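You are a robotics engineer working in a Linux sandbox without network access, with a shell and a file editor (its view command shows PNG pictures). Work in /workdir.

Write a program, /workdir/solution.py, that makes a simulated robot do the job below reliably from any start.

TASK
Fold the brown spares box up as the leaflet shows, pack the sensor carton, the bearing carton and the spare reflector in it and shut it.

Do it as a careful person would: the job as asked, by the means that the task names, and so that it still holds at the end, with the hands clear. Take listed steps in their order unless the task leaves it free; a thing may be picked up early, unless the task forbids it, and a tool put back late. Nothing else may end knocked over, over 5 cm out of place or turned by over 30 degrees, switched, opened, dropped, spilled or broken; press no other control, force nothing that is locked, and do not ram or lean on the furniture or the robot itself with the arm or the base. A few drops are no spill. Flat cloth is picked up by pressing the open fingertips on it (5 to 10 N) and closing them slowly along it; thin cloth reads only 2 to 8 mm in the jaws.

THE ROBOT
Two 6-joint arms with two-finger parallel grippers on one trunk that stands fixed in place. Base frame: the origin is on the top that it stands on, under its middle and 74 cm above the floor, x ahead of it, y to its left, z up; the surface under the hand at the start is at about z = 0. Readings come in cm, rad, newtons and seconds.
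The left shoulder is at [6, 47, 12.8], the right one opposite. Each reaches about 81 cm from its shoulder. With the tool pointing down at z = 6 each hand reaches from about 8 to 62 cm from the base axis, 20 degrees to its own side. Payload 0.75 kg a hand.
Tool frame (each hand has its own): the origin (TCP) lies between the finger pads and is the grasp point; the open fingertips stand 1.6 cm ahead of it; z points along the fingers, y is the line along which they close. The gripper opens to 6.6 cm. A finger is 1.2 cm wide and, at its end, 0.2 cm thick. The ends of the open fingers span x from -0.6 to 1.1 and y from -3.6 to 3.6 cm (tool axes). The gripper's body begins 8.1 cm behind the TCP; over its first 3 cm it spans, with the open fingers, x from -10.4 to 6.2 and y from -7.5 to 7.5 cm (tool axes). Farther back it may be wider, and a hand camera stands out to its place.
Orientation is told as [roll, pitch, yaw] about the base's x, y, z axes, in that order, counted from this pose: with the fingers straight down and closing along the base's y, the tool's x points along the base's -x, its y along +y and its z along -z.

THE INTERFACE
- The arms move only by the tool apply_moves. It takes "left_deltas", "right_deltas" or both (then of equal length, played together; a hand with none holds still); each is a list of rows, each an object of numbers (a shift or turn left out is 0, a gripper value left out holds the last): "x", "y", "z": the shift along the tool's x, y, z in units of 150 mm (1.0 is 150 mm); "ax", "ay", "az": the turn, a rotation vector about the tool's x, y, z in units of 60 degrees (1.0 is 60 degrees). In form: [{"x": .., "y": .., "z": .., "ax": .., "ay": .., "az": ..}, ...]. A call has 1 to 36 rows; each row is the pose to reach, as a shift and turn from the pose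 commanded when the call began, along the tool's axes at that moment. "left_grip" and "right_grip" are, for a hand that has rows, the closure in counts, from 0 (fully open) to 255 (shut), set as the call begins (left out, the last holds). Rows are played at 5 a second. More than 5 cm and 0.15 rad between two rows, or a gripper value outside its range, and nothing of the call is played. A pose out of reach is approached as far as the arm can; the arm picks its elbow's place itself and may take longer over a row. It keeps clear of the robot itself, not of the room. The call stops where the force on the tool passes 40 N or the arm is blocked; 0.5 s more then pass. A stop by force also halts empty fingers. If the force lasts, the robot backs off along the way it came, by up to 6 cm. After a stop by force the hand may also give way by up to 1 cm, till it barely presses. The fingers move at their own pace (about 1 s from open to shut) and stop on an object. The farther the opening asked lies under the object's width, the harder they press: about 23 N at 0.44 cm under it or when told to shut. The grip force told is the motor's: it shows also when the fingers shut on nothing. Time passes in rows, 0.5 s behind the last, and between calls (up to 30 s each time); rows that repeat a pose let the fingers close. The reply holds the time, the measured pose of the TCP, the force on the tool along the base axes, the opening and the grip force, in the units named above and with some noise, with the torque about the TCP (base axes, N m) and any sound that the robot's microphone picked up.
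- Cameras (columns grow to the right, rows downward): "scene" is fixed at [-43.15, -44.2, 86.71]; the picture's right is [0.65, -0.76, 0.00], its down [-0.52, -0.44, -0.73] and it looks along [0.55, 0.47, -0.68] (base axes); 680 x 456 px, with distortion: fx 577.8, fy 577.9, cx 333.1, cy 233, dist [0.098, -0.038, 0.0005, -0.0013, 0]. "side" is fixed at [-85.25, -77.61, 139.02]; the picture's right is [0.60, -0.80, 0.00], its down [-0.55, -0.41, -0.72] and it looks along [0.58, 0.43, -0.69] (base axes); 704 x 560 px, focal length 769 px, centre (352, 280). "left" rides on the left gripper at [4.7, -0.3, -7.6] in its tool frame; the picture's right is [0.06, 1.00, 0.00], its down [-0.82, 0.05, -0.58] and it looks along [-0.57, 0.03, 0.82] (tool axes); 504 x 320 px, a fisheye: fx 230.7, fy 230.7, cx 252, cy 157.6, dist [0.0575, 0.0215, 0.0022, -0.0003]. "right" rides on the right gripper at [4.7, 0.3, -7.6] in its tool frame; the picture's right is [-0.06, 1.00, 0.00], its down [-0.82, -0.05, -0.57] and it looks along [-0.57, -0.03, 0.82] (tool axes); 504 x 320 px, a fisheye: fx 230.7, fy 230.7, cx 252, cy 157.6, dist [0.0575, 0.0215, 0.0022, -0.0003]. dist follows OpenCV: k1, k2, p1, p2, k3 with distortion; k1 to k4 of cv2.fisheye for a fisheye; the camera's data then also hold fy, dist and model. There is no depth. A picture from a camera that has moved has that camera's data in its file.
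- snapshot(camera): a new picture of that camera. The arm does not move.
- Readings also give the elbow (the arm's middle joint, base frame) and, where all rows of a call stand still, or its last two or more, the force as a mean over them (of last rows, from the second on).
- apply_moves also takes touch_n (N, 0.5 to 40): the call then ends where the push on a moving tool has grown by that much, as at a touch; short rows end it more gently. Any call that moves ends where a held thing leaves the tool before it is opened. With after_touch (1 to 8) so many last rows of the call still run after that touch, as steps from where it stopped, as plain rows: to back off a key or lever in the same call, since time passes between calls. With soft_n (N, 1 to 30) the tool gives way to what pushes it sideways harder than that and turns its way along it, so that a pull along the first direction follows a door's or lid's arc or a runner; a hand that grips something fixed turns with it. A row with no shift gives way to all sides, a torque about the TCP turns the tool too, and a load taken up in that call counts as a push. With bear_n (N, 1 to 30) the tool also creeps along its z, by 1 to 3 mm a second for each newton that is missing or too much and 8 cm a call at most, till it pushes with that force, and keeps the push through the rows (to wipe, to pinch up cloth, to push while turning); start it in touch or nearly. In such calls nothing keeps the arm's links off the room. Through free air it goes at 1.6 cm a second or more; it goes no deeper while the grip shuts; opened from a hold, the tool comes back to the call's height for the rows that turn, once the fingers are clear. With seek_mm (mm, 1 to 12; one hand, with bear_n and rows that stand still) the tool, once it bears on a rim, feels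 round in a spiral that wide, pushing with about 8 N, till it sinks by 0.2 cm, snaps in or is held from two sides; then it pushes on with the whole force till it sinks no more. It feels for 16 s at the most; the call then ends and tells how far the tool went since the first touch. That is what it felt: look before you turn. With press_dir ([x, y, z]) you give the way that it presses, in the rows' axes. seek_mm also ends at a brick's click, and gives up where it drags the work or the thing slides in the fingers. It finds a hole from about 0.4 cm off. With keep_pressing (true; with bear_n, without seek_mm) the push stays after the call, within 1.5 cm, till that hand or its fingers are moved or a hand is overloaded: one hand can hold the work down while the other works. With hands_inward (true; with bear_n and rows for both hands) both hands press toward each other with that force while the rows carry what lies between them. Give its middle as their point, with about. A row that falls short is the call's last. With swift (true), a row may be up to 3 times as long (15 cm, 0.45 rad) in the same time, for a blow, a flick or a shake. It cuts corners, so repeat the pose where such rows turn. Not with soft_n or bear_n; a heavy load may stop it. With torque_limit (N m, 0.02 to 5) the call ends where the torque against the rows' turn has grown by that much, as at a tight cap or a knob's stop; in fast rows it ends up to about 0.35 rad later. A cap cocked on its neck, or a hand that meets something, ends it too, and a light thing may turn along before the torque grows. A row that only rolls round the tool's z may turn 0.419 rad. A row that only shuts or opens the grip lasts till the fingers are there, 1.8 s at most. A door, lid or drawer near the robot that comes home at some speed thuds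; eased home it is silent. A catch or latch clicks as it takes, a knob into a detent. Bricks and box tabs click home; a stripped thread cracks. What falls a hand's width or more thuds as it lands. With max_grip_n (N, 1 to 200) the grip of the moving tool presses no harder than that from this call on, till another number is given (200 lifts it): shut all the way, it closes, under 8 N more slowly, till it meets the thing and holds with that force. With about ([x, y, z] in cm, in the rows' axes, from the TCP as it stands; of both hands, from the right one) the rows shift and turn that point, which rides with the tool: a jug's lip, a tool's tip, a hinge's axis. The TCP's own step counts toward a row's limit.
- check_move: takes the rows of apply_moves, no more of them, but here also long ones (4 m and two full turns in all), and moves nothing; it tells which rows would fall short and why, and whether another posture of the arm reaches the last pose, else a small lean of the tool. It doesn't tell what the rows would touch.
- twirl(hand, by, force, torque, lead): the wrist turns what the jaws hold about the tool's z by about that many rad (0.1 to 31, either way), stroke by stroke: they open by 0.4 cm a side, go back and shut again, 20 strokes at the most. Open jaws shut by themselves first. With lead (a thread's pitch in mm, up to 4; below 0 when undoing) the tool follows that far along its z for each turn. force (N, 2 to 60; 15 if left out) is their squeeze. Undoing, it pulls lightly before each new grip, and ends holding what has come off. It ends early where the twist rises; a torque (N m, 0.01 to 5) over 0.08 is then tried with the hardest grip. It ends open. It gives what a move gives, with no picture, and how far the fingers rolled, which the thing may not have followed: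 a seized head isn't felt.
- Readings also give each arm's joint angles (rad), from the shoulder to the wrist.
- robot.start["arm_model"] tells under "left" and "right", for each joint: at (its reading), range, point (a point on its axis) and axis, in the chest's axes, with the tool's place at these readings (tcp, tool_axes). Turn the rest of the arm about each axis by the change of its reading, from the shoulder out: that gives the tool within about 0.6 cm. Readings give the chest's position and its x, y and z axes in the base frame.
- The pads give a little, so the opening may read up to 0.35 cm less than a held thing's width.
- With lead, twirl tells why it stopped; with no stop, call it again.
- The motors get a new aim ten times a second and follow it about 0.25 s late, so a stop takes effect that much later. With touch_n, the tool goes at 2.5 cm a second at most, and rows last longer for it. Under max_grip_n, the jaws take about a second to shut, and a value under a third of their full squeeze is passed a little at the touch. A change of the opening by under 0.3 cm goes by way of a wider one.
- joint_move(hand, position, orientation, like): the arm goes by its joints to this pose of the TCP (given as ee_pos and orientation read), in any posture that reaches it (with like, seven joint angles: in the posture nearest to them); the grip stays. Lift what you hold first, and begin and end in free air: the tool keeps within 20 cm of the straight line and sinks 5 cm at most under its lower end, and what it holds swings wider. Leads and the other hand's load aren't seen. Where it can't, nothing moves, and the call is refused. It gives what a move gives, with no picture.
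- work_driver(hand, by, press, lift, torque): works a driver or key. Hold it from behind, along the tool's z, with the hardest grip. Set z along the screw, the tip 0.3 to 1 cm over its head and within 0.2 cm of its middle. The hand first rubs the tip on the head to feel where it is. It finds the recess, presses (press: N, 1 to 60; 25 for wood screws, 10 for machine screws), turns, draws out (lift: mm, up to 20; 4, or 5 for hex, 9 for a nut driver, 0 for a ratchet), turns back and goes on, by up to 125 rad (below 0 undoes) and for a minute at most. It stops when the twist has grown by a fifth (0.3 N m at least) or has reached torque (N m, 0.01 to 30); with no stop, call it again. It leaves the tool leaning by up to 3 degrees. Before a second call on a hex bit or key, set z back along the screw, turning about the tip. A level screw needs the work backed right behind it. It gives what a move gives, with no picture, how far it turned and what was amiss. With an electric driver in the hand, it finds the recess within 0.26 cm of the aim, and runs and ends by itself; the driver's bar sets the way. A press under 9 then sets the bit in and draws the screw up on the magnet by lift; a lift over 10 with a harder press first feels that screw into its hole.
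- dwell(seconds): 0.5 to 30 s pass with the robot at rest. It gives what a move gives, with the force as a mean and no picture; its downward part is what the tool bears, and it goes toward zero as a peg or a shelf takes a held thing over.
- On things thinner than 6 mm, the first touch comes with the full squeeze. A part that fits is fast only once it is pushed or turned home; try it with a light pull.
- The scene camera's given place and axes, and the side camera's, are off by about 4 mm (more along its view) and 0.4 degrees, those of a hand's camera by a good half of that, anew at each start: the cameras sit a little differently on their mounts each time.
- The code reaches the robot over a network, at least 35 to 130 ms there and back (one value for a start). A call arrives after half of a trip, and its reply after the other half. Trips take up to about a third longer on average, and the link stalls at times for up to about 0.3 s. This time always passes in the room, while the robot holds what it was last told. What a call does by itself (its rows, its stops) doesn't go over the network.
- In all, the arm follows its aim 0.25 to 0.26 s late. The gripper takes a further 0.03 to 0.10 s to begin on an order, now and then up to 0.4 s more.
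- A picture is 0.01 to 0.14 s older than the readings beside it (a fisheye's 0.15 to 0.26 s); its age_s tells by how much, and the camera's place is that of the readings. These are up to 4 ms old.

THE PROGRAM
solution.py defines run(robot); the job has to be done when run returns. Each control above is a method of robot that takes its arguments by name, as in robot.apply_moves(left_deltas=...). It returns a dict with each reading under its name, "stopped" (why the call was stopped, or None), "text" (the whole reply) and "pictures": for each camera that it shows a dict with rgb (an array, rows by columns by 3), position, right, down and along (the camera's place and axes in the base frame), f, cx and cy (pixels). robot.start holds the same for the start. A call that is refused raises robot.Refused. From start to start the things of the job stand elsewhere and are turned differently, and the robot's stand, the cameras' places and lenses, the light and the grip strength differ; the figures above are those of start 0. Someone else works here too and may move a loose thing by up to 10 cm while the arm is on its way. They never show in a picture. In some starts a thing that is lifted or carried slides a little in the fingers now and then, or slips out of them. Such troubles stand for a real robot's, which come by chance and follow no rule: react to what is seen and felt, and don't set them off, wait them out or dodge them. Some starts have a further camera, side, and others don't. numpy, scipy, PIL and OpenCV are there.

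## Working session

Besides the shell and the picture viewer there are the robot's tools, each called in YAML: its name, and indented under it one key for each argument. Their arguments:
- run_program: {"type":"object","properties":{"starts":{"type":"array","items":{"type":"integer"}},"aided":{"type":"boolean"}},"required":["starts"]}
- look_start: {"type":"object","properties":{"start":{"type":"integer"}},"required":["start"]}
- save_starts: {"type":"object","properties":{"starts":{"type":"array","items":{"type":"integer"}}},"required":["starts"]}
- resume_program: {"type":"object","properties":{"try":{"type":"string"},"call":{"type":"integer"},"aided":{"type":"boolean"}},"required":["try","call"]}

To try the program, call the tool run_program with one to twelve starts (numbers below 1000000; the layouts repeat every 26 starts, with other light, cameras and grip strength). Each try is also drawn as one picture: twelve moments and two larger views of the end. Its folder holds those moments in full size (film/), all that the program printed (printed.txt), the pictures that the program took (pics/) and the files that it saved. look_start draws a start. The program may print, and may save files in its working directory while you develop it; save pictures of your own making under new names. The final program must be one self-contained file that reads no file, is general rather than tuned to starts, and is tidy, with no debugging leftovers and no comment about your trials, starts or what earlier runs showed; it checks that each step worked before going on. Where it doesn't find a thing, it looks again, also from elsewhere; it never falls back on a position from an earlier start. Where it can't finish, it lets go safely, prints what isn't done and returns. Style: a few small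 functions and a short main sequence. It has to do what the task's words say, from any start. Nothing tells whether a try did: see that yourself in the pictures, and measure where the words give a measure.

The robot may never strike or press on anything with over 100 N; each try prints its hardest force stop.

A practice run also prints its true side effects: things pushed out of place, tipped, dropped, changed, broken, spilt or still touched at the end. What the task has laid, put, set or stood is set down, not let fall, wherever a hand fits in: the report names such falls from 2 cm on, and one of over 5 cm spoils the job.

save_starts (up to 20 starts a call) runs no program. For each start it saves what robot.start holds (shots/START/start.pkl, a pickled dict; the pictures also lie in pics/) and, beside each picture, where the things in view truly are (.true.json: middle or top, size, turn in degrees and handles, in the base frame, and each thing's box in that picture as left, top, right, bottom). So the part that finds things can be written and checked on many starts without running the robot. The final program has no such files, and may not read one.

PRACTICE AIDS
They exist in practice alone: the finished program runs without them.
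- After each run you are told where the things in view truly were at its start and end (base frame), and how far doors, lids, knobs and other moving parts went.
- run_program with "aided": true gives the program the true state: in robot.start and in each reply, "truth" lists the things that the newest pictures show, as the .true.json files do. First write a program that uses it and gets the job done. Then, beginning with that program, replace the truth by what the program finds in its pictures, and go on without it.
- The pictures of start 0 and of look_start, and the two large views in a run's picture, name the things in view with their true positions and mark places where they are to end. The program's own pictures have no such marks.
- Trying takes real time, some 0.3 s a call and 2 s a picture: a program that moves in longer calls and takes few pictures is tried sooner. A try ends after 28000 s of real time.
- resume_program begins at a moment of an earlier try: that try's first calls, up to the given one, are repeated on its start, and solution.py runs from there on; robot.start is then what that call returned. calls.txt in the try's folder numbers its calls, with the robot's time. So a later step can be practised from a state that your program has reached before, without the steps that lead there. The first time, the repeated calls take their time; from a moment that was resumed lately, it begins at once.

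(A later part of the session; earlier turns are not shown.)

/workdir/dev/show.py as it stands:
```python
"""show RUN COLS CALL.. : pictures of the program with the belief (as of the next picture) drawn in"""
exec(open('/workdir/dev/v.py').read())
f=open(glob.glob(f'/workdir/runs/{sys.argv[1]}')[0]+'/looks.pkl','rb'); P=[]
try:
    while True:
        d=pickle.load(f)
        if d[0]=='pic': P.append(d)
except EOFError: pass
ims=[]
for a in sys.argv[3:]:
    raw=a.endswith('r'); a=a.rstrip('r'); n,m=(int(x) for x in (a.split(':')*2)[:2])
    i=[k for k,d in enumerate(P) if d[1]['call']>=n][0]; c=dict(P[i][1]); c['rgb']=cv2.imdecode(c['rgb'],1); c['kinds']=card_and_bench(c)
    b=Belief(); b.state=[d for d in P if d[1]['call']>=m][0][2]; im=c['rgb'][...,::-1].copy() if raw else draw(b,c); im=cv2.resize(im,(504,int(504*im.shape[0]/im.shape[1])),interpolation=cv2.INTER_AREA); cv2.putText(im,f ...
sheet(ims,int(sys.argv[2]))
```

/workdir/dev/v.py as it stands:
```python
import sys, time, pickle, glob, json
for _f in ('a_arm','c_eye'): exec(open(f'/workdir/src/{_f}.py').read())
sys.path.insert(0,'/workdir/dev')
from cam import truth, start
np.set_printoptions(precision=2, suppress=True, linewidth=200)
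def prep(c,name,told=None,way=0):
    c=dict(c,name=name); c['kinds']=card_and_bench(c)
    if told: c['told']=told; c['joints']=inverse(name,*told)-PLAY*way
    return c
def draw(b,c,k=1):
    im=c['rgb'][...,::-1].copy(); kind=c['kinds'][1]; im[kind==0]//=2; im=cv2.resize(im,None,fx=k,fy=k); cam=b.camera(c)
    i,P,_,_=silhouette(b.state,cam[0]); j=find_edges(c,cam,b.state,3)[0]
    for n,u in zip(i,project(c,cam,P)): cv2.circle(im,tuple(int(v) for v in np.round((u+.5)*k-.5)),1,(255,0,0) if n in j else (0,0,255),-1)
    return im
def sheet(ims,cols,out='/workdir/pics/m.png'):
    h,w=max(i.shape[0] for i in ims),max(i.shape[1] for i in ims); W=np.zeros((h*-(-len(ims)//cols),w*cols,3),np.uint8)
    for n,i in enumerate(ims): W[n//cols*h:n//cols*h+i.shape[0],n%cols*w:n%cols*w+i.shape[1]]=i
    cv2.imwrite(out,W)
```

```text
truly, at the end (base frame, cm): brown spares box middle [18.7, -6.0, 0.2], turned -178.0 degrees; sensor carton middle [16.1, -9.4, 1.4], turned 1.0 degrees; brown spares box inside top [18.7, -6.2, 0.3], turned -178.0 degrees; bearing carton middle [22.8, -6.2, 1.3], turned -87.0 degrees; spare reflector middle [15.6, -3.9, 1.2], turned -178.0 degrees; orange wiper middle [35.2, 35.7, 1.9], its own corners [[25.3, 33.6, 2.6], [26.5, 41.3, 0.1], [45.1, 45.6, 0.1], [32.3, 31.3, 1.0]], 28% lying open; leaflet middle [48.7, -22.5, 13.3], turned -99.0 degrees; blue t-shirt middle [57.1, 37.6, 4.6], its own corners (two of the hem, then the upper outer ends) [[47.3, 41.9, 0.2], [50.5, 40.1, 0.1], [47.4, 33.6, 3.1], [47.5, 35.1, 0.4]], the middle of its top edge [63.0, 35.5, 7.9], 13% lying open; brown spares box left back ear middle [24.9, -13.6, 2.6], turned to 89.6 degrees (shut 90.0, open 0.0); brown spares box back wall middle [18.9, -14.2, 2.6],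 turned to 87.5 degrees (shut 90.0, open 0.0); brown spares box right back ear middle [12.9, -14.0, 2.6], turned to 89.6 degrees (shut 90.0, open 0.0); spares tray middle [15.9, 16.3, 0.7], turned -91.0 degrees; brown spares box lid middle [18.7, -6.7, 4.6], turned to 94.9 degrees (shut 90.0, open 0.0); brown spares box left lid wing middle [26.9, -6.2, 2.8], turned to 90.0 degrees (shut 90.0, open 0.0); brown spares box left side middle [27.3, -5.7, 2.6], turned to 89.7 degrees (shut 90.0, open 0.0); brown spares box right lid wing middle [10.4, -6.7, 2.8], turned to 88.0 degrees (shut 90.0, open 0.0)
truly, parts that move: brown spares box left front ear turns from 90 (shut) to 0 (open) degrees: -0 at the start, -0.4 to 147.1 on the way, 89.6 at the end; brown spares box left side turns from 90 (shut) to 0 (open) degrees: 0 at the start, 0 to 133.2 on the way, 89.7 at the end; brown spares box front wall turns from 90 (shut) to 0 (open) degrees: -0 at the start, -2.9 to 90.6 on the way, 89.5 at the end; brown spares box wall top turns from 90 (shut) to 0 (open) degrees: -0 at the start, -0.3 to 97.8 on the way, 79.9 at the end; brown spares box inner wall turns from 90 (shut) to 0 (open) degrees: 0 at the start, 0 to 106.5 on the way, 99.1 at the end; brown spares box left back ear turns from 90 (shut) to 0 (open) degrees: 0 at the start, -1 to 149.6 on the way, 89.6 at the end; brown spares box back wall turns from 90 (shut) to 0 (open) degrees: -0 at the start, -1.6 to 90.7 on the way, 87.5 at the end; brown spares box right front ear turns from 90 (shut) to 0 (open) degrees: -0 at the start, -1.1 to 145.7 on the way, 89.6 at the end

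start 30: the program ran to its end; ended at 1288 s after 622 calls; force stops 0; side effects: none; picture: runs/077_start30/film.png
truly, at the start (base frame, cm): brown spares box middle [13.9, -18.1, 0.2], turned -169.0 degrees; sensor carton middle [26.3, 10.7, 1.5], turned 110.0 degrees; brown spares box inside top [13.9, -18.2, 0.3], turned -169.0 degrees; bearing carton middle [34.0, 13.0, 1.4], turned 110.0 degrees; spare reflector middle [41.6, 15.4, 1.3], turned 103.0 degrees; spares tray middle [34.0, 13.0, 0.7], turned 107.0 degrees; leaflet middle [49.0, -21.3, 13.3], turned -89.0 degrees; brown spares box left side middle [24.8, -15.9, 0.2], turned to 0.0 degrees (shut 90.0, open 0.0); brown spares box left front ear middle [22.6, -5.3, 0.2], turned to -0.0 degrees (shut 90.0, open 0.0); orange wiper middle [35.2, 35.7, 1.9], its own corners [[25.3, 33.6, 2.6], [26.5, 41.3, 0.1], [45.1, 45.6, 0.1], [32.3, 31.2, 1.0]], 28% lying open; brown spares box left back ear middle [26.8, -26.2, 0.2], turned to 0.0 degrees (shut 90.0, open 0.0); brown spares box front wall middle [11.8, -7.7, 0.2], turned to -0.0 degrees (shut 90.0, open 0.0); brown spares box wall top middle [11.3, -5.0, 0.2], turned to -0.0 degrees (shut 90.0, open 0.0); brown spares box inner wall middle [10.7, -2.4, 0.2], turned to 0.0 degrees (shut 90.0, open 0.0); brown spares box back wall middle [16.0, -28.4, 0.2], turned to -0.0 degrees (shut 90.0, open 0.0); blue t-shirt middle [57.2, 37.6, 4.6], its own corners (two of the hem, then the upper outer ends) [[47.3, 41.9, 0.2], [50.5, 40.0, 0.1], [47.5, 33.6, 3.1], [47.5, 35.1, 0.4]], the middle of its top edge [63.0, 35.4, 7.9], 13% lying open
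truly, at the end (base frame, cm): brown spares box middle [18.4, -6.2, 0.2], turned 178.0 degrees; sensor carton middle [15.2, -9.4, 1.4], turned 178.0 degrees; brown spares box inside top [18.4, -6.4, 0.3], turned 178.0 degrees; bearing carton middle [22.6, -6.9, 1.3], turned -2.0 degrees; spare reflector middle [15.3, -3.9, 1.2], turned -2.0 degrees; orange wiper middle [35.2, 35.7, 1.9], its own corners [[25.3, 33.6, 2.6], [26.5, 41.3, 0.1], [45.1, 45.6, 0.1], [32.3, 31.2, 1.0]], 28% lying open; leaflet middle [49.0, -21.3, 13.3], turned -89.0 degrees; blue t-shirt middle [57.2, 37.6, 4.6], its own corners (two of the hem, then the upper outer ends) [[47.3, 41.9, 0.2], [50.5, 40.0, 0.1], [47.5, 33.6, 3.1], [47.5, 35.1, 0.4]], the middle of its top edge [63.0, 35.4, 7.9], 13% lying open; brown spares box left back ear middle [24.1, -14.3, 2.6], turned to 89.7 degrees (shut 90.0, open 0.0); brown spares box back wall middle [18.2, -14.5, 2.6], turned to 87.5 degrees (shut 90.0, open 0.0); brown spares box right back ear middle [12.2, -13.8, 2.6], turned to 89.7 degrees (shut 90.0, open 0.0); brown spares box lid middle [18.4, -6.9, 4.6], turned to 94.9 degrees (shut 90.0, open 0.0); brown spares box left lid wing middle [26.7, -7.0, 2.8], turned to 88.5 degrees (shut 90.0, open 0.0); spares tray middle [34.0, 13.0, 0.7], turned 107.0 degrees; brown spares box left side middle [27.1, -6.5, 2.6], turned to 89.6 degrees (shut 90.0, open 0.0); brown spares box right lid wing middle [10.2, -6.4, 2.8], turned to 88.8 degrees (shut 90.0, open 0.0)
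truly, parts that move: brown spares box left side turns from 90 (shut) to 0 (open) degrees: 0 at the start, 0 to 132.7 on the way, 89.6 at the end; brown spares box left front ear turns from 90 (shut) to 0 (open) degrees: -0 at the start, -1.4 to 150.4 on the way, 89.6 at the end; brown spares box left back ear turns from 90 (shut) to 0 (open) degrees: 0 at the start, 0 to 148.2 on the way, 89.7 at the end; brown spares box front wall turns from 90 (shut) to 0 (open) degrees: -0 at the start, -2.2 to 90.5 on the way, 89.5 at the end; brown spares box wall top turns from 90 (shut) to 0 (open) degrees: -0 at the start, -0.4 to 97.7 on the way, 80.2 at the end; brown spares box inner wall turns from 90 (shut) to 0 (open) degrees: 0 at the start, 0 to 108.7 on the way, 98.8 at the end; brown spares box back wall turns from 90 (shut) to 0 (open) degrees: -0 at the start, -1.5 to 90.9 on the way, 87.5 at the end; brown spares box left lid wing turns from 90 (shut) to 0 (open) degrees: 0 at the start, -0.3 to 150.1 on the way, 88.5 at the end

start 31: the program ran to its end; ended at 1275 s after 607 calls; force stops 1, the hardest at 40 N; side effects: none; picture: runs/077_start31/film.png
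truly, at the start (base frame, cm): brown spares box middle [20.8, -12.3, 0.2], turned -170.0 degrees; sensor carton middle [9.0, 15.6, 1.5], turned 178.0 degrees; brown spares box inside top [20.8, -12.4, 0.3], turned -170.0 degrees; bearing carton middle [9.6, 23.6, 1.4], turned 178.0 degrees; spare reflector middle [10.3, 31.6, 1.3], turned 171.0 degrees; brown spares box left front ear middle [29.9, 0.2, 0.2], turned to -0.0 degrees (shut 90.0, open 0.0); brown spares box front wall middle [19.0, -1.8, 0.2], turned to -0.0 degrees (shut 90.0, open 0.0); brown spares box wall top middle [18.6, 0.9, 0.2], turned to -0.0 degrees (shut 90.0, open 0.0); brown spares box left side middle [31.7, -10.4, 0.2], turned to 0.0 degrees (shut 90.0, open 0.0); brown spares box inner wall middle [18.1, 3.5, 0.2], turned to 0.0 degrees (shut 90.0, open 0.0); leaflet middle [47.1, -11.3, 13.3], turned -79.0 degrees; brown spares box right front ear middle [8.1, -3.5, 0.2], turned to -0.0 degrees (shut 90.0, open 0.0); brown spares box left back ear middle [33.4, -20.8, 0.2], turned to 0.0 degrees (shut 90.0, open 0.0); brown spares box back wall middle [22.6, -22.7, 0.2], turned to -0.0 degrees (shut 90.0, open 0.0); brown spares box right side middle [9.9, -14.1, 0.2], turned to 0.0 degrees (shut 90.0, open 0.0); orange wiper middle [35.2, 40.7, 1.9], its own corners [[25.3, 38.6, 2.6], [26.5, 46.3, 0.1], [45.1, 50.6, 0.1], [32.3, 36.2, 1.0]], 28% lying open
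truly, at the end (base frame, cm): brown spares box middle [19.0, -5.8, 0.2], turned 180.0 degrees; sensor carton middle [16.3, -8.9, 1.4], turned -180.0 degrees; brown spares box inside top [19.0, -6.0, 0.3], turned 180.0 degrees; bearing carton middle [23.7, -6.2, 1.3], turned 180.0 degrees; spare reflector middle [16.1, -3.5, 1.2], turned -180.0 degrees; orange wiper middle [35.2, 40.7, 1.9], its own corners [[25.3, 38.6, 2.6], [26.5, 46.3, 0.1], [45.1, 50.6, 0.1], [32.3, 36.2, 1.0]], 28% lying open; blue t-shirt middle [57.2, 42.6, 4.6], its own corners (two of the hem, then the upper outer ends) [[47.3, 46.9, 0.2], [50.5, 45.0, 0.1], [47.5, 38.6, 3.1], [47.5, 40.1, 0.4]], the middle of its top edge [63.0, 40.4, 7.9], 13% lying open; brown spares box left back ear middle [24.9, -13.6, 2.6], turned to 89.7 degrees (shut 90.0, open 0.0); brown spares box back wall middle [19.0, -14.1, 2.6], turned to 87.5 degrees (shut 90.0, open 0.0); brown spares box right back ear middle [13.0, -13.6, 2.6], turned to 89.8 degrees (shut 90.0, open 0.0); leaflet middle [47.4, -11.3, 13.3], turned -80.0 degrees; spares tray middle [9.6, 23.6, 0.7], turned 175.0 degrees; brown spares box lid middle [19.0, -6.5, 4.7], turned to 94.6 degrees (shut 90.0, open 0.0); brown spares box left lid wing middle [27.2, -6.3, 2.8], turned to 88.6 degrees (shut 90.0, open 0.0); brown spares box left side middle [27.7, -5.8, 2.6], turned to 89.6 degrees (shut 90.0, open 0.0); brown spares box right lid wing middle [10.7, -6.2, 2.8], turned to 87.8 degrees (shut 90.0, open 0.0)
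truly, parts that move: brown spares box left front ear turns from 90 (shut) to 0 (open) degrees: -0 at the start, -1.2 to 147.1 on the way, 89.6 at the end; brown spares box front wall turns from 90 (shut) to 0 (open) degrees: -0 at the start, -1.3 to 90.6 on the way, 89.5 at the end; brown spares box wall top turns from 90 (shut) to 0 (open) degrees: -0 at the start, -0.4 to 98.2 on the way, 80.6 at the end; brown spares box left side turns from 90 (shut) to 0 (open) degrees: 0 at the start, 0 to 133.1 on the way, 89.6 at the end; brown spares box inner wall turns from 90 (shut) to 0 (open) degrees: 0 at the start, 0 to 107 on the way, 98.4 at the end; brown spares box right front ear turns from 90 (shut) to 0 (open) degrees: -0 at the start, -1.4 to 149.2 on the way, 89.6 at the end; brown spares box left back ear turns from 90 (shut) to 0 (open) degrees: 0 at the start, -0.1 to 147.9 on the way, 89.7 at the end; brown spares box back wall turns from 90 (shut) to 0 (open) degrees: -0 at the start, -1.4 to 90.6 on the way, 87.5 at the end

start 32: the program ran to its end; ended at 779 s after 387 calls; force stops 0; side effects: none; picture: runs/077_start32/film.png
truly, at the start (base frame, cm): brown spares box middle [11.3, -23.0, 0.2], turned -144.0 degrees; sensor carton middle [18.3, 10.1, 1.5], turned 109.0 degrees; brown spares box inside top [11.4, -23.2, 0.3], turned -144.0 degrees; bearing carton middle [26.0, 12.3, 1.4], turned 109.0 degrees; spare reflector middle [33.7, 14.5, 1.3], turned 102.0 degrees; spares tray middle [26.0, 12.3, 0.7], turned 106.0 degrees; leaflet middle [50.0, -22.8, 13.3], turned -80.0 degrees; brown spares box left lid wing middle [31.8, -33.9, 0.2], turned to 0.0 degrees (shut 90.0, open 0.0); brown spares box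 left back ear middle [26.4, -24.9, 0.2], turned to 0.0 degrees (shut 90.0, open 0.0); brown spares box left front ear middle [13.8, -7.8, 0.2], turned to -0.0 degrees (shut 90.0, open 0.0); brown spares box left side middle [20.2, -16.5, 0.2], turned to 0.0 degrees (shut 90.0, open 0.0); brown spares box lid middle [23.5, -39.6, 0.2], turned to 0.0 degrees (shut 90.0, open 0.0); brown spares box back wall middle [17.5, -31.6, 0.2], turned to -0.0 degrees (shut 90.0, open 0.0); brown spares box lid flap middle [29.2, -47.4, 0.2], turned to 0.0 degrees (shut 90.0, open 0.0); orange wiper middle [35.2, 35.7, 1.9], its own corners [[25.3, 33.6, 2.6], [26.5, 41.3, 0.1], [45.1, 45.6, 0.1], [32.3, 31.2, 1.0]], 28% lying open; brown spares box right lid wing middle [15.6, -45.9, 0.2], turned to 0.0 degrees (shut 90.0, open 0.0)
truly, at the end (base frame, cm): brown spares box middle [10.8, -18.3, 0.2], turned 116.0 degrees; sensor carton middle [18.3, 10.5, 1.5], turned 108.0 degrees; brown spares box inside top [10.7, -18.4, 0.3], turned 116.0 degrees; bearing carton middle [26.0, 12.6, 1.4], turned 108.0 degrees; spare reflector middle [33.7, 14.6, 1.3], turned 101.0 degrees; orange wiper middle [35.2, 35.7, 1.9], its own corners [[25.3, 33.6, 2.6], [26.5, 41.3, 0.1], [45.1, 45.6, 0.1], [32.3, 31.2, 1.0]], 28% lying open; brown spares box left side middle [14.9, -26.6, 2.5], turned to 77.1 degrees (shut 90.0, open 0.0); brown spares box left front ear middle [20.7, -20.6, 3.1], turned to 88.1 degrees (shut 90.0, open 0.0); leaflet middle [50.0, -22.8, 13.3], turned -80.0 degrees; blue t-shirt middle [57.2, 37.6, 4.6], its own corners (two of the hem, then the upper outer ends) [[47.3, 41.9, 0.2], [50.5, 40.0, 0.1], [47.5, 33.6, 3.1], [47.5, 35.1, 0.4]], the middle of its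 top edge [63.0, 35.4, 7.9], 13% lying open; brown spares box left back ear middle [6.6, -27.7, 3.2], turned to 88.0 degrees (shut 90.0, open 0.0); brown spares box front wall middle [20.3, -13.7, 0.2], turned to 0.4 degrees (shut 90.0, open 0.0); brown spares box wall top middle [22.8, -12.5, 0.2], turned to -0.1 degrees (shut 90.0, open 0.0); brown spares box inner wall middle [25.2, -11.3, 0.2], turned to 0.2 degrees (shut 90.0, open 0.0); brown spares box right front ear middle [15.2, -9.3, 3.0], turned to 88.9 degrees (shut 90.0, open 0.0); brown spares box back wall middle [1.3, -23.0, 0.2], turned to -0.5 degrees (shut 90.0, open 0.0)
truly, parts that move: brown spares box left lid wing turns from 90 (shut) to 0 (open) degrees: 0 at the start, 0 to 0.5 on the way, 0.4 at the end; brown spares box left back ear turns from 90 (shut) to 0 (open) degrees: 0 at the start, -0.6 to 150.5 on the way, 88 at the end; brown spares box left front ear turns from 90 (shut) to 0 (open) degrees: -0 at the start, -1.2 to 149.6 on the way, 88.1 at the end; brown spares box left side turns from 90 (shut) to 0 (open) degrees: 0 at the start, 0 to 132.8 on the way, 77.1 at the end; brown spares box lid turns from 90 (shut) to 0 (open) degrees: 0 at the start, -0.2 to 0.2 on the way, -0.1 at the end; brown spares box back wall turns from 90 (shut) to 0 (open) degrees: -0 at the start, -1 to 0.9 on the way, -0.5 at the end; brown spares box lid flap turns from 90 (shut) to 0 (open) degrees: 0 at the start, 0 to 0 on the way, 0 at the end; brown spares box right lid wing turns from 90 (shut) to 0 (open) degrees: 0 at the start, 0 to 0.1 on the way, 0.1 at the end

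start 35: the program ran to its end; ended at 1272 s after 613 calls; force stops 0; side effects: none; picture: runs/077_start35/film.png
truly, at the start (base frame, cm): brown spares box middle [17.3, -22.3, 0.2], turned -175.0 degrees; sensor carton middle [34.7, 11.8, 1.5], turned -91.0 degrees; brown spares box inside top [17.3, -22.5, 0.3], turned -175.0 degrees; bearing carton middle [26.7, 12.4, 1.4], turned -91.0 degrees; spare reflector middle [18.7, 13.0, 1.3], turned -98.0 degrees; spares tray middle [26.7, 12.4, 0.7], turned -94.0 degrees; brown spares box left front ear middle [27.3, -10.6, 0.2], turned to -0.0 degrees (shut 90.0, open 0.0); leaflet middle [48.7, -24.8, 13.3], turned -94.0 degrees; brown spares box left side middle [28.3, -21.3, 0.2], turned to 0.0 degrees (shut 90.0, open 0.0); brown spares box inner wall middle [15.9, -6.3, 0.2], turned to 0.0 degrees (shut 90.0, open 0.0); brown spares box wall top middle [16.1, -9.0, 0.2], turned to -0.0 degrees (shut 90.0, open 0.0); brown spares box left back ear middle [29.2, -31.8, 0.2], turned to 0.0 degrees (shut 90.0, open 0.0); brown spares box front wall middle [16.3, -11.7, 0.2], turned to -0.0 degrees (shut 90.0, open 0.0); brown spares box back wall middle [18.2, -32.8, 0.2], turned to -0.0 degrees (shut 90.0, open 0.0); brown spares box left lid wing middle [29.1, -42.3, 0.2], turned to 0.0 degrees (shut 90.0, open 0.0); brown spares box right side middle [6.2, -23.2, 0.2], turned to 0.0 degrees (shut 90.0, open 0.0)
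truly, at the end (base frame, cm): brown spares box middle [19.3, -6.4, 0.2], turned -180.0 degrees; sensor carton middle [16.0, -9.8, 1.4], turned 180.0 degrees; brown spares box inside top [19.3, -6.6, 0.3], turned -180.0 degrees; bearing carton middle [23.2, -7.2, 1.3], turned -180.0 degrees; spare reflector middle [15.9, -4.3, 1.2], turned -179.0 degrees; orange wiper middle [35.2, 35.7, 1.9], its own corners [[25.3, 33.6, 2.6], [26.5, 41.3, 0.1], [45.1, 45.6, 0.1], [32.3, 31.3, 1.0]], 28% lying open; leaflet middle [48.7, -24.8, 13.3], turned -94.0 degrees; blue t-shirt middle [57.1, 37.6, 4.6], its own corners (two of the hem, then the upper outer ends) [[47.3, 41.9, 0.2], [50.5, 40.1, 0.1], [47.4, 33.6, 3.1], [47.5, 35.1, 0.4]], the middle of its top edge [63.0, 35.5, 7.9], 13% lying open; brown spares box left back ear middle [25.3, -14.2, 2.6], turned to 89.8 degrees (shut 90.0, open 0.0); brown spares box back wall middle [19.3, -14.7, 2.6], turned to 87.5 degrees (shut 90.0, open 0.0); brown spares box right back ear middle [13.4, -14.3, 2.6], turned to 89.8 degrees (shut 90.0, open 0.0); brown spares box lid middle [19.3, -7.1, 4.6], turned to 94.8 degrees (shut 90.0, open 0.0); brown spares box left lid wing middle [27.6, -6.9, 2.8], turned to 87.8 degrees (shut 90.0, open 0.0); spares tray middle [26.7, 12.4, 0.7], turned -94.0 degrees; brown spares box left side middle [28.0, -6.4, 2.6], turned to 89.6 degrees (shut 90.0, open 0.0); brown spares box right lid wing middle [11.1, -6.9, 2.8], turned to 89.3 degrees (shut 90.0, open 0.0)
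truly, parts that move: brown spares box left front ear turns from 90 (shut) to 0 (open) degrees: -0 at the start, -0.2 to 146.3 on the way, 89.6 at the end; brown spares box left side turns from 90 (shut) to 0 (open) degrees: 0 at the start, 0 to 132.9 on the way, 89.6 at the end; brown spares box inner wall turns from 90 (shut) to 0 (open) degrees: 0 at the start, 0 to 107.1 on the way, 98.7 at the end; brown spares box wall top turns from 90 (shut) to 0 (open) degrees: -0 at the start, -0.4 to 97.7 on the way, 80.3 at the end; brown spares box left back ear turns from 90 (shut) to 0 (open) degrees: 0 at the start, -0.8 to 150.2 on the way, 89.8 at the end; brown spares box front wall turns from 90 (shut) to 0 (open) degrees: -0 at the start, -1 to 90.6 on the way, 89.5 at the end; brown spares box back wall turns from 90 (shut) to 0 (open) degrees: -0 at the start, -1.3 to 90.5 on the way, 87.5 at the end; brown spares box left lid wing turns from 90 (shut) to 0 (open) degrees: 0 at the start, -0.1 to 147.5 on the way, 87.8 at the end
```

```bash
cd /workdir; cp -r src dev/src_077; ./S 077
```

```text
== 077_start20 0:0 1:3 2:21 3:38 4:65 5:164 6:271 7:280 8:294 9:305 10:317 11:332 12:359 13:368 14:407 15:415 16:435 17:453 18:477 19:492 20:516 21:532 22:571 23:608 24:645 25:687 26:691
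   !! REFUSED stroke 718 -1 is not a number from 0 to 255
   !! REFUSED stroke 718 -6 is not a number from 0 to 255
   S+=88 S-=89 FE+=89 BE+=88 BE-=90 FE-=90 FW=90 WT=81 IW=100 BW=88 W+=89 LID=94 FL=85 W-=89
== 077_start21 0:0 1:3 2:21 3:38 4:65 5:171 6:268 7:277 8:291 9:302 10:314 11:329 12:356 13:365 14:406 15:414 16:434 17:452 18:475 19:490 20:514 21:530 22:567 23:605 24:649 25:691 26:695
   S+=88 S-=88 FE+=90 BE+=89 BE-=89 FE-=90 FW=90 BW=87 WT=81 IW=98 W+=88 FL=86 LID=94 W-=88
== 077_start22 0:0 1:4 2:22 3:39 4:66 5:131 6:203 7:203 8:217 9:228 10:240 11:255 12:282 13:291 14:326 15:334 16:354 17:372 18:397 19:412 20:436 21:452 22:491 23:529 24:569 25:611 26:615
   !! REFUSED stroke 718 -4 is not a number from 0 to 255
   S+=90 S-=90 FE+=91 BE+=89 BE-=89 FE-=91 FW=90 WT=80 IW=100 BW=88 W+=88 LID=94 FL=85 W-=90
== 077_start23 0:0 1:2 2:20 3:50 4:77 5:145 6:256 7:256 8:270 9:281 10:293 11:308 12:335 13:344 14:383 15:391 16:411 17:429 18:455 19:470 20:495 21:511 22:550 23:586 24:624 CUT
   !! REFUSED stroke 718 -4 is not a number from 0 to 255
   !! 185 stroke:704 stopped in row 4 (right hand):  at 42 N 
   !! REFUSED stroke 718 -3 is not a number from 0 to 255
   !! FAILED 639 a wing has met a side ['_run:1350', 'persist:1233', 'once:1349', 'shut_lid:1183']
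   !! FAILED 663 a wing has met a side ['_run:1350', 'persist:1233', 'once:1349', 'shut_lid:1183']
   !! FAILED 684 a wing has met a side ['_run:1350', 'persist:1233', 'once:1349', 'shut_lid:1183']
   S+=88 S-=89 FE+=91 FW=90 BE+=89 IW=98 BE-=89 FE-=90 WT=80 BW=46 W+=88 LID=21 FL=80 W-=81
== 077_start24 0:0 1:2 2:20 3:37 4:64 5:133 6:183 7:183 8:197 9:208 10:220 11:235 12:262 13:271 14:309 15:317 16:337 17:355 18:379 19:394 20:421 21:437 22:475 23:511 24:551 25:593 26:597
   S+=88 S-=89 FE+=91 BE+=90 BE-=90 FW=89 FE-=90 WT=80 IW=99 BW=87 W+=88 FL=85 LID=95 W-=88
== 077_start25 0:0 1:3 2:21 3:38 4:65 5:131 6:269 7:269 8:283 9:294 10:306 11:321 12:348 13:357 14:398 15:406 16:426 17:444 18:467 19:482 20:505 21:521 22:559 23:596 24:634 25:676 26:680
   !! REFUSED stroke 718 -2 is not a number from 0 to 255
   !! REFUSED stroke 718 -2 is not a number from 0 to 255
   moved 329 carry:752 lea(48.7,-22.5,13.3,-99.0,0)
   S+=88 S-=88 FE+=90 FW=90 BE+=89 BE-=90 FE-=90 WT=80 IW=100 BW=88 W+=90 FL=85 LID=95 W-=88
== 077_start30 0:0 1:4 2:22 3:39 4:66 5:132 6:203 7:203 8:217 9:228 10:240 11:255 12:282 13:291 14:329 15:337 16:357 17:375 18:399 19:414 20:437 21:453 22:491 23:534 24:575 25:617 26:621
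   !! REFUSED stroke 718 -2 is not a number from 0 to 255
   S+=88 S-=88 FE+=91 BE+=89 BE-=90 FW=90 FE-=90 WT=81 IW=99 BW=88 W+=89 LID=95 FL=85 W-=89
== 077_start31 0:0 1:3 2:21 3:38 4:65 5:125 6:196 7:196 8:210 9:221 10:233 11:248 12:275 13:284 14:325 15:333 16:353 17:371 18:397 19:412 20:435 21:451 22:489 23:525 24:560 25:602 26:606
   !! 96 stroke:704 stopped in row 2 (right hand):  at 40 N 
   !! REFUSED stroke 718 -1 is not a number from 0 to 255
   S+=88 S-=88 FE+=89 BE+=90 BE-=90 FE-=90 FW=91 WT=80 IW=99 BW=88 FL=85 LID=95 W+=89 W-=87
== 077_start32 0:0 1:3 2:21 3:68 4:95 5:152 6:242 7:251 8:265 9:276 10:288 11:303 CUT
   V 319 LOST 185 0.69 [ 10.5 -18.5 -65. ] [-0.3 -0.2 -1. ]
   V 323 LOST 183 0.7 [ 10.5 -18.5 -65. ] [-0.3 -0.2 -1. ]
   V 327 LOST 195 0.72 [ 10.5 -18.5 -65. ] [-0.3 -0.2 -1. ]
   V 331 LOST 207 0.73 [ 10.5 -18.5 -65. ] [-0.3 -0.2 -1. ]
   !! FAILED 331 the box was not recognised ['crease_front:803', 'carry:758', 'look_at_floor:649', 'look:564']
   V 343 LOST 181 0.69 [ 10.5 -18.5 -65. ] [-0.3 -0.2 -1. ] FW=0/0
   V 347 LOST 183 0.7 [ 10.5 -18.5 -65. ] [-0.3 -0.2 -1. ] FW=0/0
   V 351 LOST 196 0.74 [ 10.5 -18.5 -65. ] [-0.3 -0.2 -1. ] FW=0/0
   V 355 LOST 210 0.73 [ 10.5 -18.5 -65. ] [-0.3 -0.2 -1. ] FW=0/0
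   !! FAILED 355 the box was not recognised ['once:1349', 'crease_front:800', 'look_at_floor:649', 'look:564']
   V 367 LOST 183 0.69 [ 10.5 -18.5 -65. ] [-0.3 -0.2 -1. ] FW=0/0
   V 371 LOST 186 0.7 [ 10.5 -18.5 -65. ] [-0.3 -0.2 -1. ] FW=0/0
   V 375 LOST 199 0.73 [ 10.5 -18.5 -65. ] [-0.3 -0.2 -1. ] FW=0/0
   V 379 LOST 209 0.73 [ 10.5 -18.5 -65. ] [-0.3 -0.2 -1. ] FW=0/0
   !! FAILED 379 the box was not recognised ['once:1349', 'crease_front:800', 'look_at_floor:649', 'look:564']
   S+=77 S-=80 FE+=88 BE+=88 BE-=88 FW=0 FE-=90
== 077_start35 0:0 1:3 2:21 3:51 4:78 5:119 6:190 7:199 8:213 9:224 10:236 11:251 12:278 13:287 14:321 15:329 16:349 17:367 18:391 19:406 20:431 21:447 22:486 23:529 24:567 25:609 26:613
   S+=90 S-=89 FE+=90 BE+=90 BE-=90 FE-=90 FW=91 IW=100 WT=80 BW=88 W+=87 LID=95 FL=85 W-=90
```

```bash
cd /workdir && cat > SD <<'E'
#!/bin/bash
for s in "${@:2}"; do echo "== $s"; awk '/^# [45] /{p=1} /^# 6 /{p=0} p' runs/$1_start$s/log.txt | grep -E "^V.*S|stroke:(70[49]|69[49])|^!!" | grep -v FAILED| sed -E 's/ r [-0-9.,]+ e[-0-9.,]+//; s/ ok [0-9]+ [0-9.]+//; s/\] \[[^]]*\]/]/; s/ box [-0-9.,]+//; s/stroke:(694|704)/n/; s/stroke:(699|709)/r/; s/^  [0-9]+//; s/F[-0-9]+,[-0-9]+,/F/; s/ S[+-]=/ =/' | cut -c1-45 | tr '\n' ';' | sed 's/;V/\nV/g'; echo; done
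E
chmod +x SD; ./SD 077 20 21 25 24; python3 dev/show.py 077_start32 2 318 319
```

```text
== 20
V 69 [ 15.9 -18.1   1.3] =1/0; n F12 w5.54/6; r F14 w4.56/0
V 84 [ 15.5 -18.5   0.4] =1/0; n F12 w5.77/7; r F13 w4.45/0
V 99 [ 15.2 -18.7   0. ] =2/0; n F14 w5.42/9; r F16 w5.34/7 =15; n F12 w5.07/9; r F13 w3.31/0 =6
V 124 [ 13.9 -19.2  -1.8] =8/6; n F13 w5.42/9; r F15 w5.34/7 =23; n F11 w5.62/6; r F10 w4.45/8 =51; n F14 w3.78/12 =28; r F20 w3.71/12 =74; n F17 w0.31/12 =80; r F22 w0.27/22 =132
V 164 [ 12.5 -20.   -2.2] =79/78
V 168 [ 12.5 -20.   -2.2] =0/0; n F18 w5.73/7; r F12 w4.45/0
V 192 [ 20.  -17.1   1. ] =-1/0; n F28 w5.81/9; r F22 w5.73/7 =17;!! REFUSED stroke 718 -1 is not a number from
V 213 [ 20.3 -17.4   0.8] =3/4; n F26 w5.97/6; r F22 w5.85/8 =21;!! REFUSED stroke 718 -6 is not a number from
V 234 [ 20.7 -17.7   0.7] =9/8; n F18 w5.73/8; r F16 w5.62/9 =24; n F17 w5.69/9; r F11 w4.45/9 =51; n F19 w3.94/11 =27; r F18 w3.71/12 =75; n F19 w0.20/19 =86; r F20 w0.59/22 =130
V 271 [ 21.9 -17.7  -0.1] =79/77;
== 21
V 69 [ 16.4 -17.   -2.4] =2/0; n F14 w5.65/7; r F17 w4.47/0
V 84 [ 16.2 -17.2  -3.6] =3/0; n F13 w5.16/7; r F12 w5.10/7 =15; n F13 w5.74/8; r F7 w3.33/0 =10
V 109 [ 15.2 -17.7  -4.8] =8/10; n F11 w5.16/8; r F15 w5.10/8 =26; n F12 w5.77/7; r F11 w4.38/8 =57; n F14 w2.52/4 =52;!! 133 leave:727 stopped in row 4 (right hand
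V 140 [ 14.3 -18.5  -4.3] =27/29; n F13 w2.64/2 =62; r F19 w2.41/0 =106
V 155 [ 12.  -18.7  -2.8] =58/60; n F14 w0.23/16 =88; r F31 w0.55/18 =131
V 171 [ 10.9 -18.7  -2.9] =76/76
V 175 [ 11.  -18.7  -2.7] =-0/1; n F12 w5.54/7; r F16 w5.10/0
V 199 [ 19.9 -17.    2. ] =-1/0; n F17 w5.74/7; r F16 w5.68/7 =16; n F13 w5.57/7; r F-0 w3.54/0 =18
V 221 [ 20.7 -17.1   2.4] =14/18; n F30 w5.22/8; r F24 w5.08/8 =34; n F15 w6.15/6; r F6 w4.15/7 =61; n F22 w2.58/4 =51;!! 245 leave:727 stopped in row 5 (right hand
V 252 [ 21.3 -17.7   2.5] =29/32; n F26 w0.75/19 =87; r F16 w0.26/17 =134
V 268 [ 22.  -17.3   2.8] =80/79;
== 25
V 69 [ 17.4 -17.2   0.7] =1/0; n F13 w5.30/9; r F14 w5.24/7 =15; n F13 w5.51/6; r F12 w4.22/0 =18
V 94 [ 16.1 -18.1  -0.6] =18/18; n F15 w4.83/10; r F17 w4.11/5 =65; n F0 w2.69/1 =50;!! 107 n stopped in row 8 (right hand): the h; n l 14.4,63.2,21.6 e-0.3,0.0,-0.3 F1 w6.60/0
V 115 [ 15.8 -18.   -0.7] =38/34; n F12 w0.20/20 =85; r F25 w0.24/21 =133
V 131 [ 15.4 -18.2  -1.1] =79/78
V 135 [ 15.4 -18.2  -1.1] =1/0; n F16 w5.95/7; r F10 w4.45/0
V 159 [ 20.  -17.1   0.7] =-0/0; n F20 w5.81/9; r F17 w5.75/6 =17;!! REFUSED stroke 718 -2 is not a number from
V 180 [ 20.  -17.2   0.6] =5/4; n F14 w5.85/9; r F15 w5.78/6 =21;!! REFUSED stroke 718 -2 is not a number from
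V 201 [ 20.3 -17.5   1.1] =7/8; n F15 w5.78/7; r F15 w5.68/8 =24; n F12 w5.68/9; r F2 w3.77/0 =20
V 223 [ 21.4 -17.6   1.1] =15/20; n F17 w5.47/6; r F9 w4.15/8 =64; n F16 w2.55/4 =52;!! 246 leave:727 stopped in row 5 (right hand
V 253 [ 20.3 -16.7  -0.4] =29/34; n F19 w0.99/17 =86; r F14 w0.24/20 =134
V 269 [ 21.1 -16.7  -0.4] =81/79;
== 24
V 68 [ 16.6 -16.9   0.4] =1/0; n F14 w5.13/5; r F13 w5.08/8 =15; n F11 w5.63/8; r F11 w3.37/0 =3
V 93 [ 15.6 -17.4  -1.4] =4/3; n F15 w5.24/9; r F16 w5.18/8 =19; n F13 w5.78/6; r F15 w4.45/10 =48; n F15 w4.28/11; r F22 w4.10/12 =64; n F14 w0.22/20 =85; r F27 w0.25/22 =133
V 133 [ 14.2 -17.8  -2.1] =77/77
V 137 [ 14.2 -17.8  -2.1] =1/0; n F35 w5.56/8; r F23 w5.49/7 =16; n F19 w5.53/9; r F11 w4.45/7 =47; n F21 w4.12/12; r F20 w3.94/12 =69; n F23 w0.22/20 =85; r F20 w0.47/23 =131
V 183 [ 20.8 -17.   -0.9] =78/77;
```

View /workdir/pics/m.png

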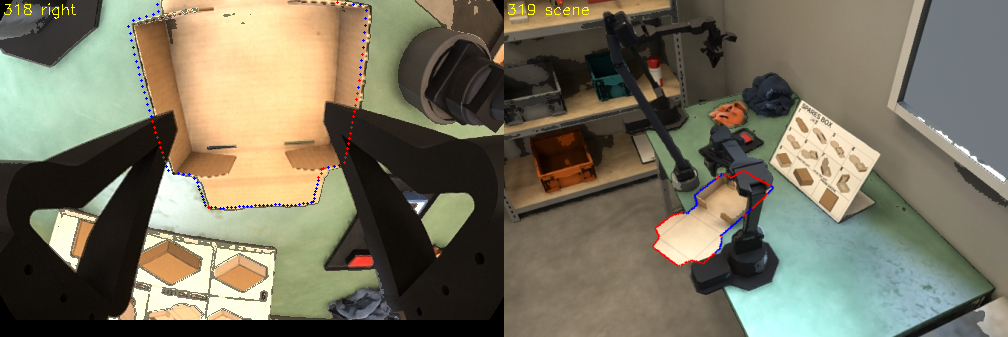

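```bash
cd /workdir && ./C 077_start23 455 495 | grep -v "view\|park" | cut -c1-130;  ./C 077_start23 624 645 | grep -v "view\|park"| cut -c1-140; grep -h "^V.*W[+-]=" runs/07[57]_*/log.txt | grep -oE "W[+-]=(8[0-9]|9[0-9])/[0-9]+" | tr '\n' ' '
```

```text
V 459 ok 298 0.99 [19.  -6.8 -1.2] [-0.5 -0.3 -0.2] BW=42/42
  460 raise_lid:936 r -11.3,-21.2,9.5 e-0.1,-0.0,0.1 F1,1,1 w4.45/0 BW=40
  461 raise_lid:937 r -11.2,-6.9,16.9 e-0.0,-0.2,-0.1 F-1,-3,-1 w4.45/0 BW=84
  462 clamp_lid:945 r -11.2,-8.8,17.1 e-0.0,-0.1,0.0 F0,3,0 w0.20/31
  463 fold_wing:961 r -6.0,-6.9,17.0 e0.0,-0.1,-0.0 F1,2,-2 w0.20/31 LID=7 FL=-12 W-=137
  464 fold_wing:962 r -6.1,-7.0,17.1 e0.0,-0.2,0.0 F-0,2,-4 w0.20/31 box 19.5,-6.5,-2.0
  465 fold_wing:964 r -8.9,-6.0,17.1 e-0.0,-0.1,0.1 F1,3,1 w0.20/31 FL=-5 W-=78
  466 fold_wing:965 r -9.0,-6.2,24.2 e-0.1,-0.1,0.2 F-0,-2,-2 w2.99/0 BW=37 LID=-1
V 470 ok 322 1.0 [19.  -6.9 -1.4] [-0.5 -0.4  0.6] BW=35/37 W-=77/78 FL=0/-5
# 19 470 crimp_wing [('wing', -1)] 02:09:16
V 474 ok 321 1.0 [19.  -6.9 -1.4] [-0.5 -0.4  0.6] BW=36/37 FL=0/-5
  475 raise_lid:936 r -8.1,-27.1,11.6 e0.0,0.0,-0.0 F-2,0,1 w6.60/0
  476 raise_lid:937 r -7.8,-6.8,17.1 e0.3,0.1,-0.0 F1,-2,-1 w6.60/1 BW=84 LID=6 FL=-3
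  477 crimp_wing:982 r -6.8,-7.9,17.1 e0.4,0.0,0.1 F-0,2,0 w6.60/1 BW=82
  478 crimp_wing:983 r -6.6,-8.1,17.0 e0.6,-0.2,0.0 F-1,-2,1 w5.17/0 W-=96
!! 478 crimp_wing:983 stopped in row 2 (right hand): the held thing left the tool; the commanded pose is now the measured one
  479 crimp_wing:983 l 0.2,0.2,0.3 e-0.0,-0.0,-0.0 F2,-3,9 w0.00/24 r -7.0,-7.9,17.0 e0.2,0.1,-0.0 F-0,-2,-1 w5.07/1 W-=88
  480 crimp_wing:982 r -6.6,-7.6,17.0 e-0.0,0.4,0.1 F-3,-3,-2 w5.07/0 BW=84 W-=105
  481 crimp_wing:983 r -6.5,-7.5,17.1 e0.1,0.4,0.2 F-2,-2,0 w4.11/1 W-=111
  482 crimp_wing:982 r -6.2,-7.6,17.0 e-0.1,0.5,0.1 F-3,-3,-0 w4.08/0 BW=82 W-=119
  483 crimp_wing:983 r -6.0,-7.7,17.0 e0.1,0.4,0.1 F-0,-1,0 w3.33/2 W-=129
!! 483 crimp_wing:983 stopped in row 2 (right hand): the held thing left the tool; the commanded pose is now the measured one
  484 crimp_wing:983 l 0.2,0.2,0.3 e-0.0,-0.1,0.0 F0,1,3 w0.00/24 r -5.8,-8.1,17.0 e0.3,0.1,0.1 F-2,-2,1 w3.37/2 box 19.5,-6.5,0.0
!! 484 crimp_wing:983 stopped in row 1 (right hand): the held thing left the tool; the commanded pose is now the measured one
  485 crimp_wing:983 l 0.2,0.2,0.3 e-0.0,-0.1,-0.0 F1,-3,9 w0.00/23 r -5.8,-8.0,17.0 e0.3,0.1,0.1 F-0,-1,0 w2.89/4 W-=134
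  486 crimp_wing:982 r -5.4,-7.9,16.8 e0.3,0.5,0.0 F-1,-2,-0 w3.88/0 W-=88
  487 crimp_wing:983 r -5.2,-7.9,16.8 e0.5,0.5,0.0 F-1,-1,-1 w1.94/0 BW=84 W-=81
  488 crimp_wing:984 r -5.2,-7.9,16.8 e0.5,0.6,0.1 F0,-1,-1 w1.94/0
  489 crimp_wing:986 r -7.4,-7.1,17.0 e0.1,0.4,-0.1 F1,2,0 w6.60/0
  490 crimp_wing:987 r -8.1,-27.2,10.8 e0.0,0.7,0.1 F-0,0,0 w6.60/0 BW=42
V 495 ok 317 0.98 [19.  -6.7 -0.6] [-0.5 -0.3 -0.6] BW=42/42 W-=83/81
# 20 495 fold_flap [] 02:11:20
  625 hold_down:654 l -4.1,2.4,13.8 e-0.1,0.1,-0.2 F0,0,-1 w6.56/0
  626 hold_down:654 l 0.1,7.9,5.6 e0.1,0.2,-0.5 F-0,-0,2 w0.00/22
  627 hold_down:655 l 0.1,7.6,5.1 e0.1,-0.1,0.1 F-1,4,17 w0.00/22
V 631 ok 349 1.0 [19.1 -6.5  0.5] [-0.5 -0.4  0.5] BW=21/22
  632 shut_lid:1177 r -0.1,-29.1,5.3 e-0.1,-0.0,0.2 F1,0,0 w0.00/22
  633 shut_lid:1178 r -0.1,-8.9,14.3 e-0.1,-0.1,-0.1 F0,-1,1 w0.00/22 LID=8 FL=80
  634 shut_lid:1178 r -0.1,-8.9,12.2 e-0.1,-0.1,-0.2 F0,-0,2 w0.00/22 BW=86
  635 shut_lid:1181 r -0.0,-6.6,12.1 e-0.0,-0.1,-0.1 F-0,-4,0 w0.00/22 BW=90 LID=16
  636 shut_lid:1181 r 0.0,-4.9,11.5 e0.0,-0.2,-0.1 F-0,-5,0 w0.00/22 LID=30
  637 shut_lid:1181 r 0.0,-3.8,10.7 e0.0,-0.2,-0.2 F-1,-3,-0 w0.00/22 LID=40
  638 shut_lid:1181 r 0.0,-3.4,10.4 e0.0,-0.4,-0.0 F-2,-10,5 w0.00/22 LID=42
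  639 shut_lid:1181 r 0.2,-3.3,10.4 e0.2,-0.7,0.4 F-5,-24,18 w0.00/22 BE+=96 sen(17.0,-9.3,1.4,-180.0,0)
!! FAILED 639 a wing has met a side ['_run:1350', 'persist:1233', 'once:1349', 'shut_lid:1183']
  640 let_go:1226 r 0.1,-3.1,10.6 e0.1,-0.2,0.1 F0,-2,-1 w0.00/22 BE+=99
  641 let_go:1226 l -0.1,8.2,5.2 e-0.1,0.1,-0.4 F1,-3,-0 w0.00/22 box 19.7,-5.8,2.0 BE-=96
  642 let_go:1226 r 0.1,-3.0,10.8 e0.1,-0.1,0.2 F0,-2,-0 w0.00/22 LID=41 bea(24.2,-5.7,1.3,-179.0,0) spa(16.9,-3.4,1.2,-177.0,0)
  643 let_go:1226 l -0.1,8.3,5.2 e-0.1,0.2,-0.3 F0,-2,-1 w0.00/22 BE+=94 sen(17.1,-9.0,1.4,-179.0,0)
  644 let_go:1226 r 0.1,-5.8,15.9 e0.1,-0.1,0.1 F0,-1,-1 w0.00/22 LID=28
  645 let_go:1226 l -0.1,11.1,10.3 e-0.1,-0.0,-0.5 F1,-3,-0 w0.00/22 BW=79 BE-=89
W+=87/84 W-=89/88 W+=90/90 W-=89/87 W+=94/90 W+=94/89 W+=88/87 W-=92/91 W+=92/87 W+=92/88 W+=93/91 W-=90/89 W-=93/89 W+=95/91 W-=93/89 W+=88/86 W-=91/89 W+=93/92 W-=90/90 W+=91/90 W-=90/89 W+=88/89 W-=89/87 W+=94/89 W+=94/89 W+=90/89 W-=91/89 W+=93/88 W-=94/89 W+=93/88 W-=94/89 W+=89/88 W-=92/88 W-=92/88 W-=92/88 W+=94/88 W+=94/88 W+=89/88 W-=90/90 W+=89/88 W-=83/81 W+=90/88 W-=89/88 W+=94/88 W-=93/88 W+=94/88 W-=93/88 W+=92/90 W-=89/88 W+=95/90 W-=92/88 W+=95/90 W-=92/88 W+=90/89 W-=90/89 W+=90/89 W-=87/78 W-=89/87 W+=93/89 W+=93/89 W+=88/87 W-=91/90 
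```

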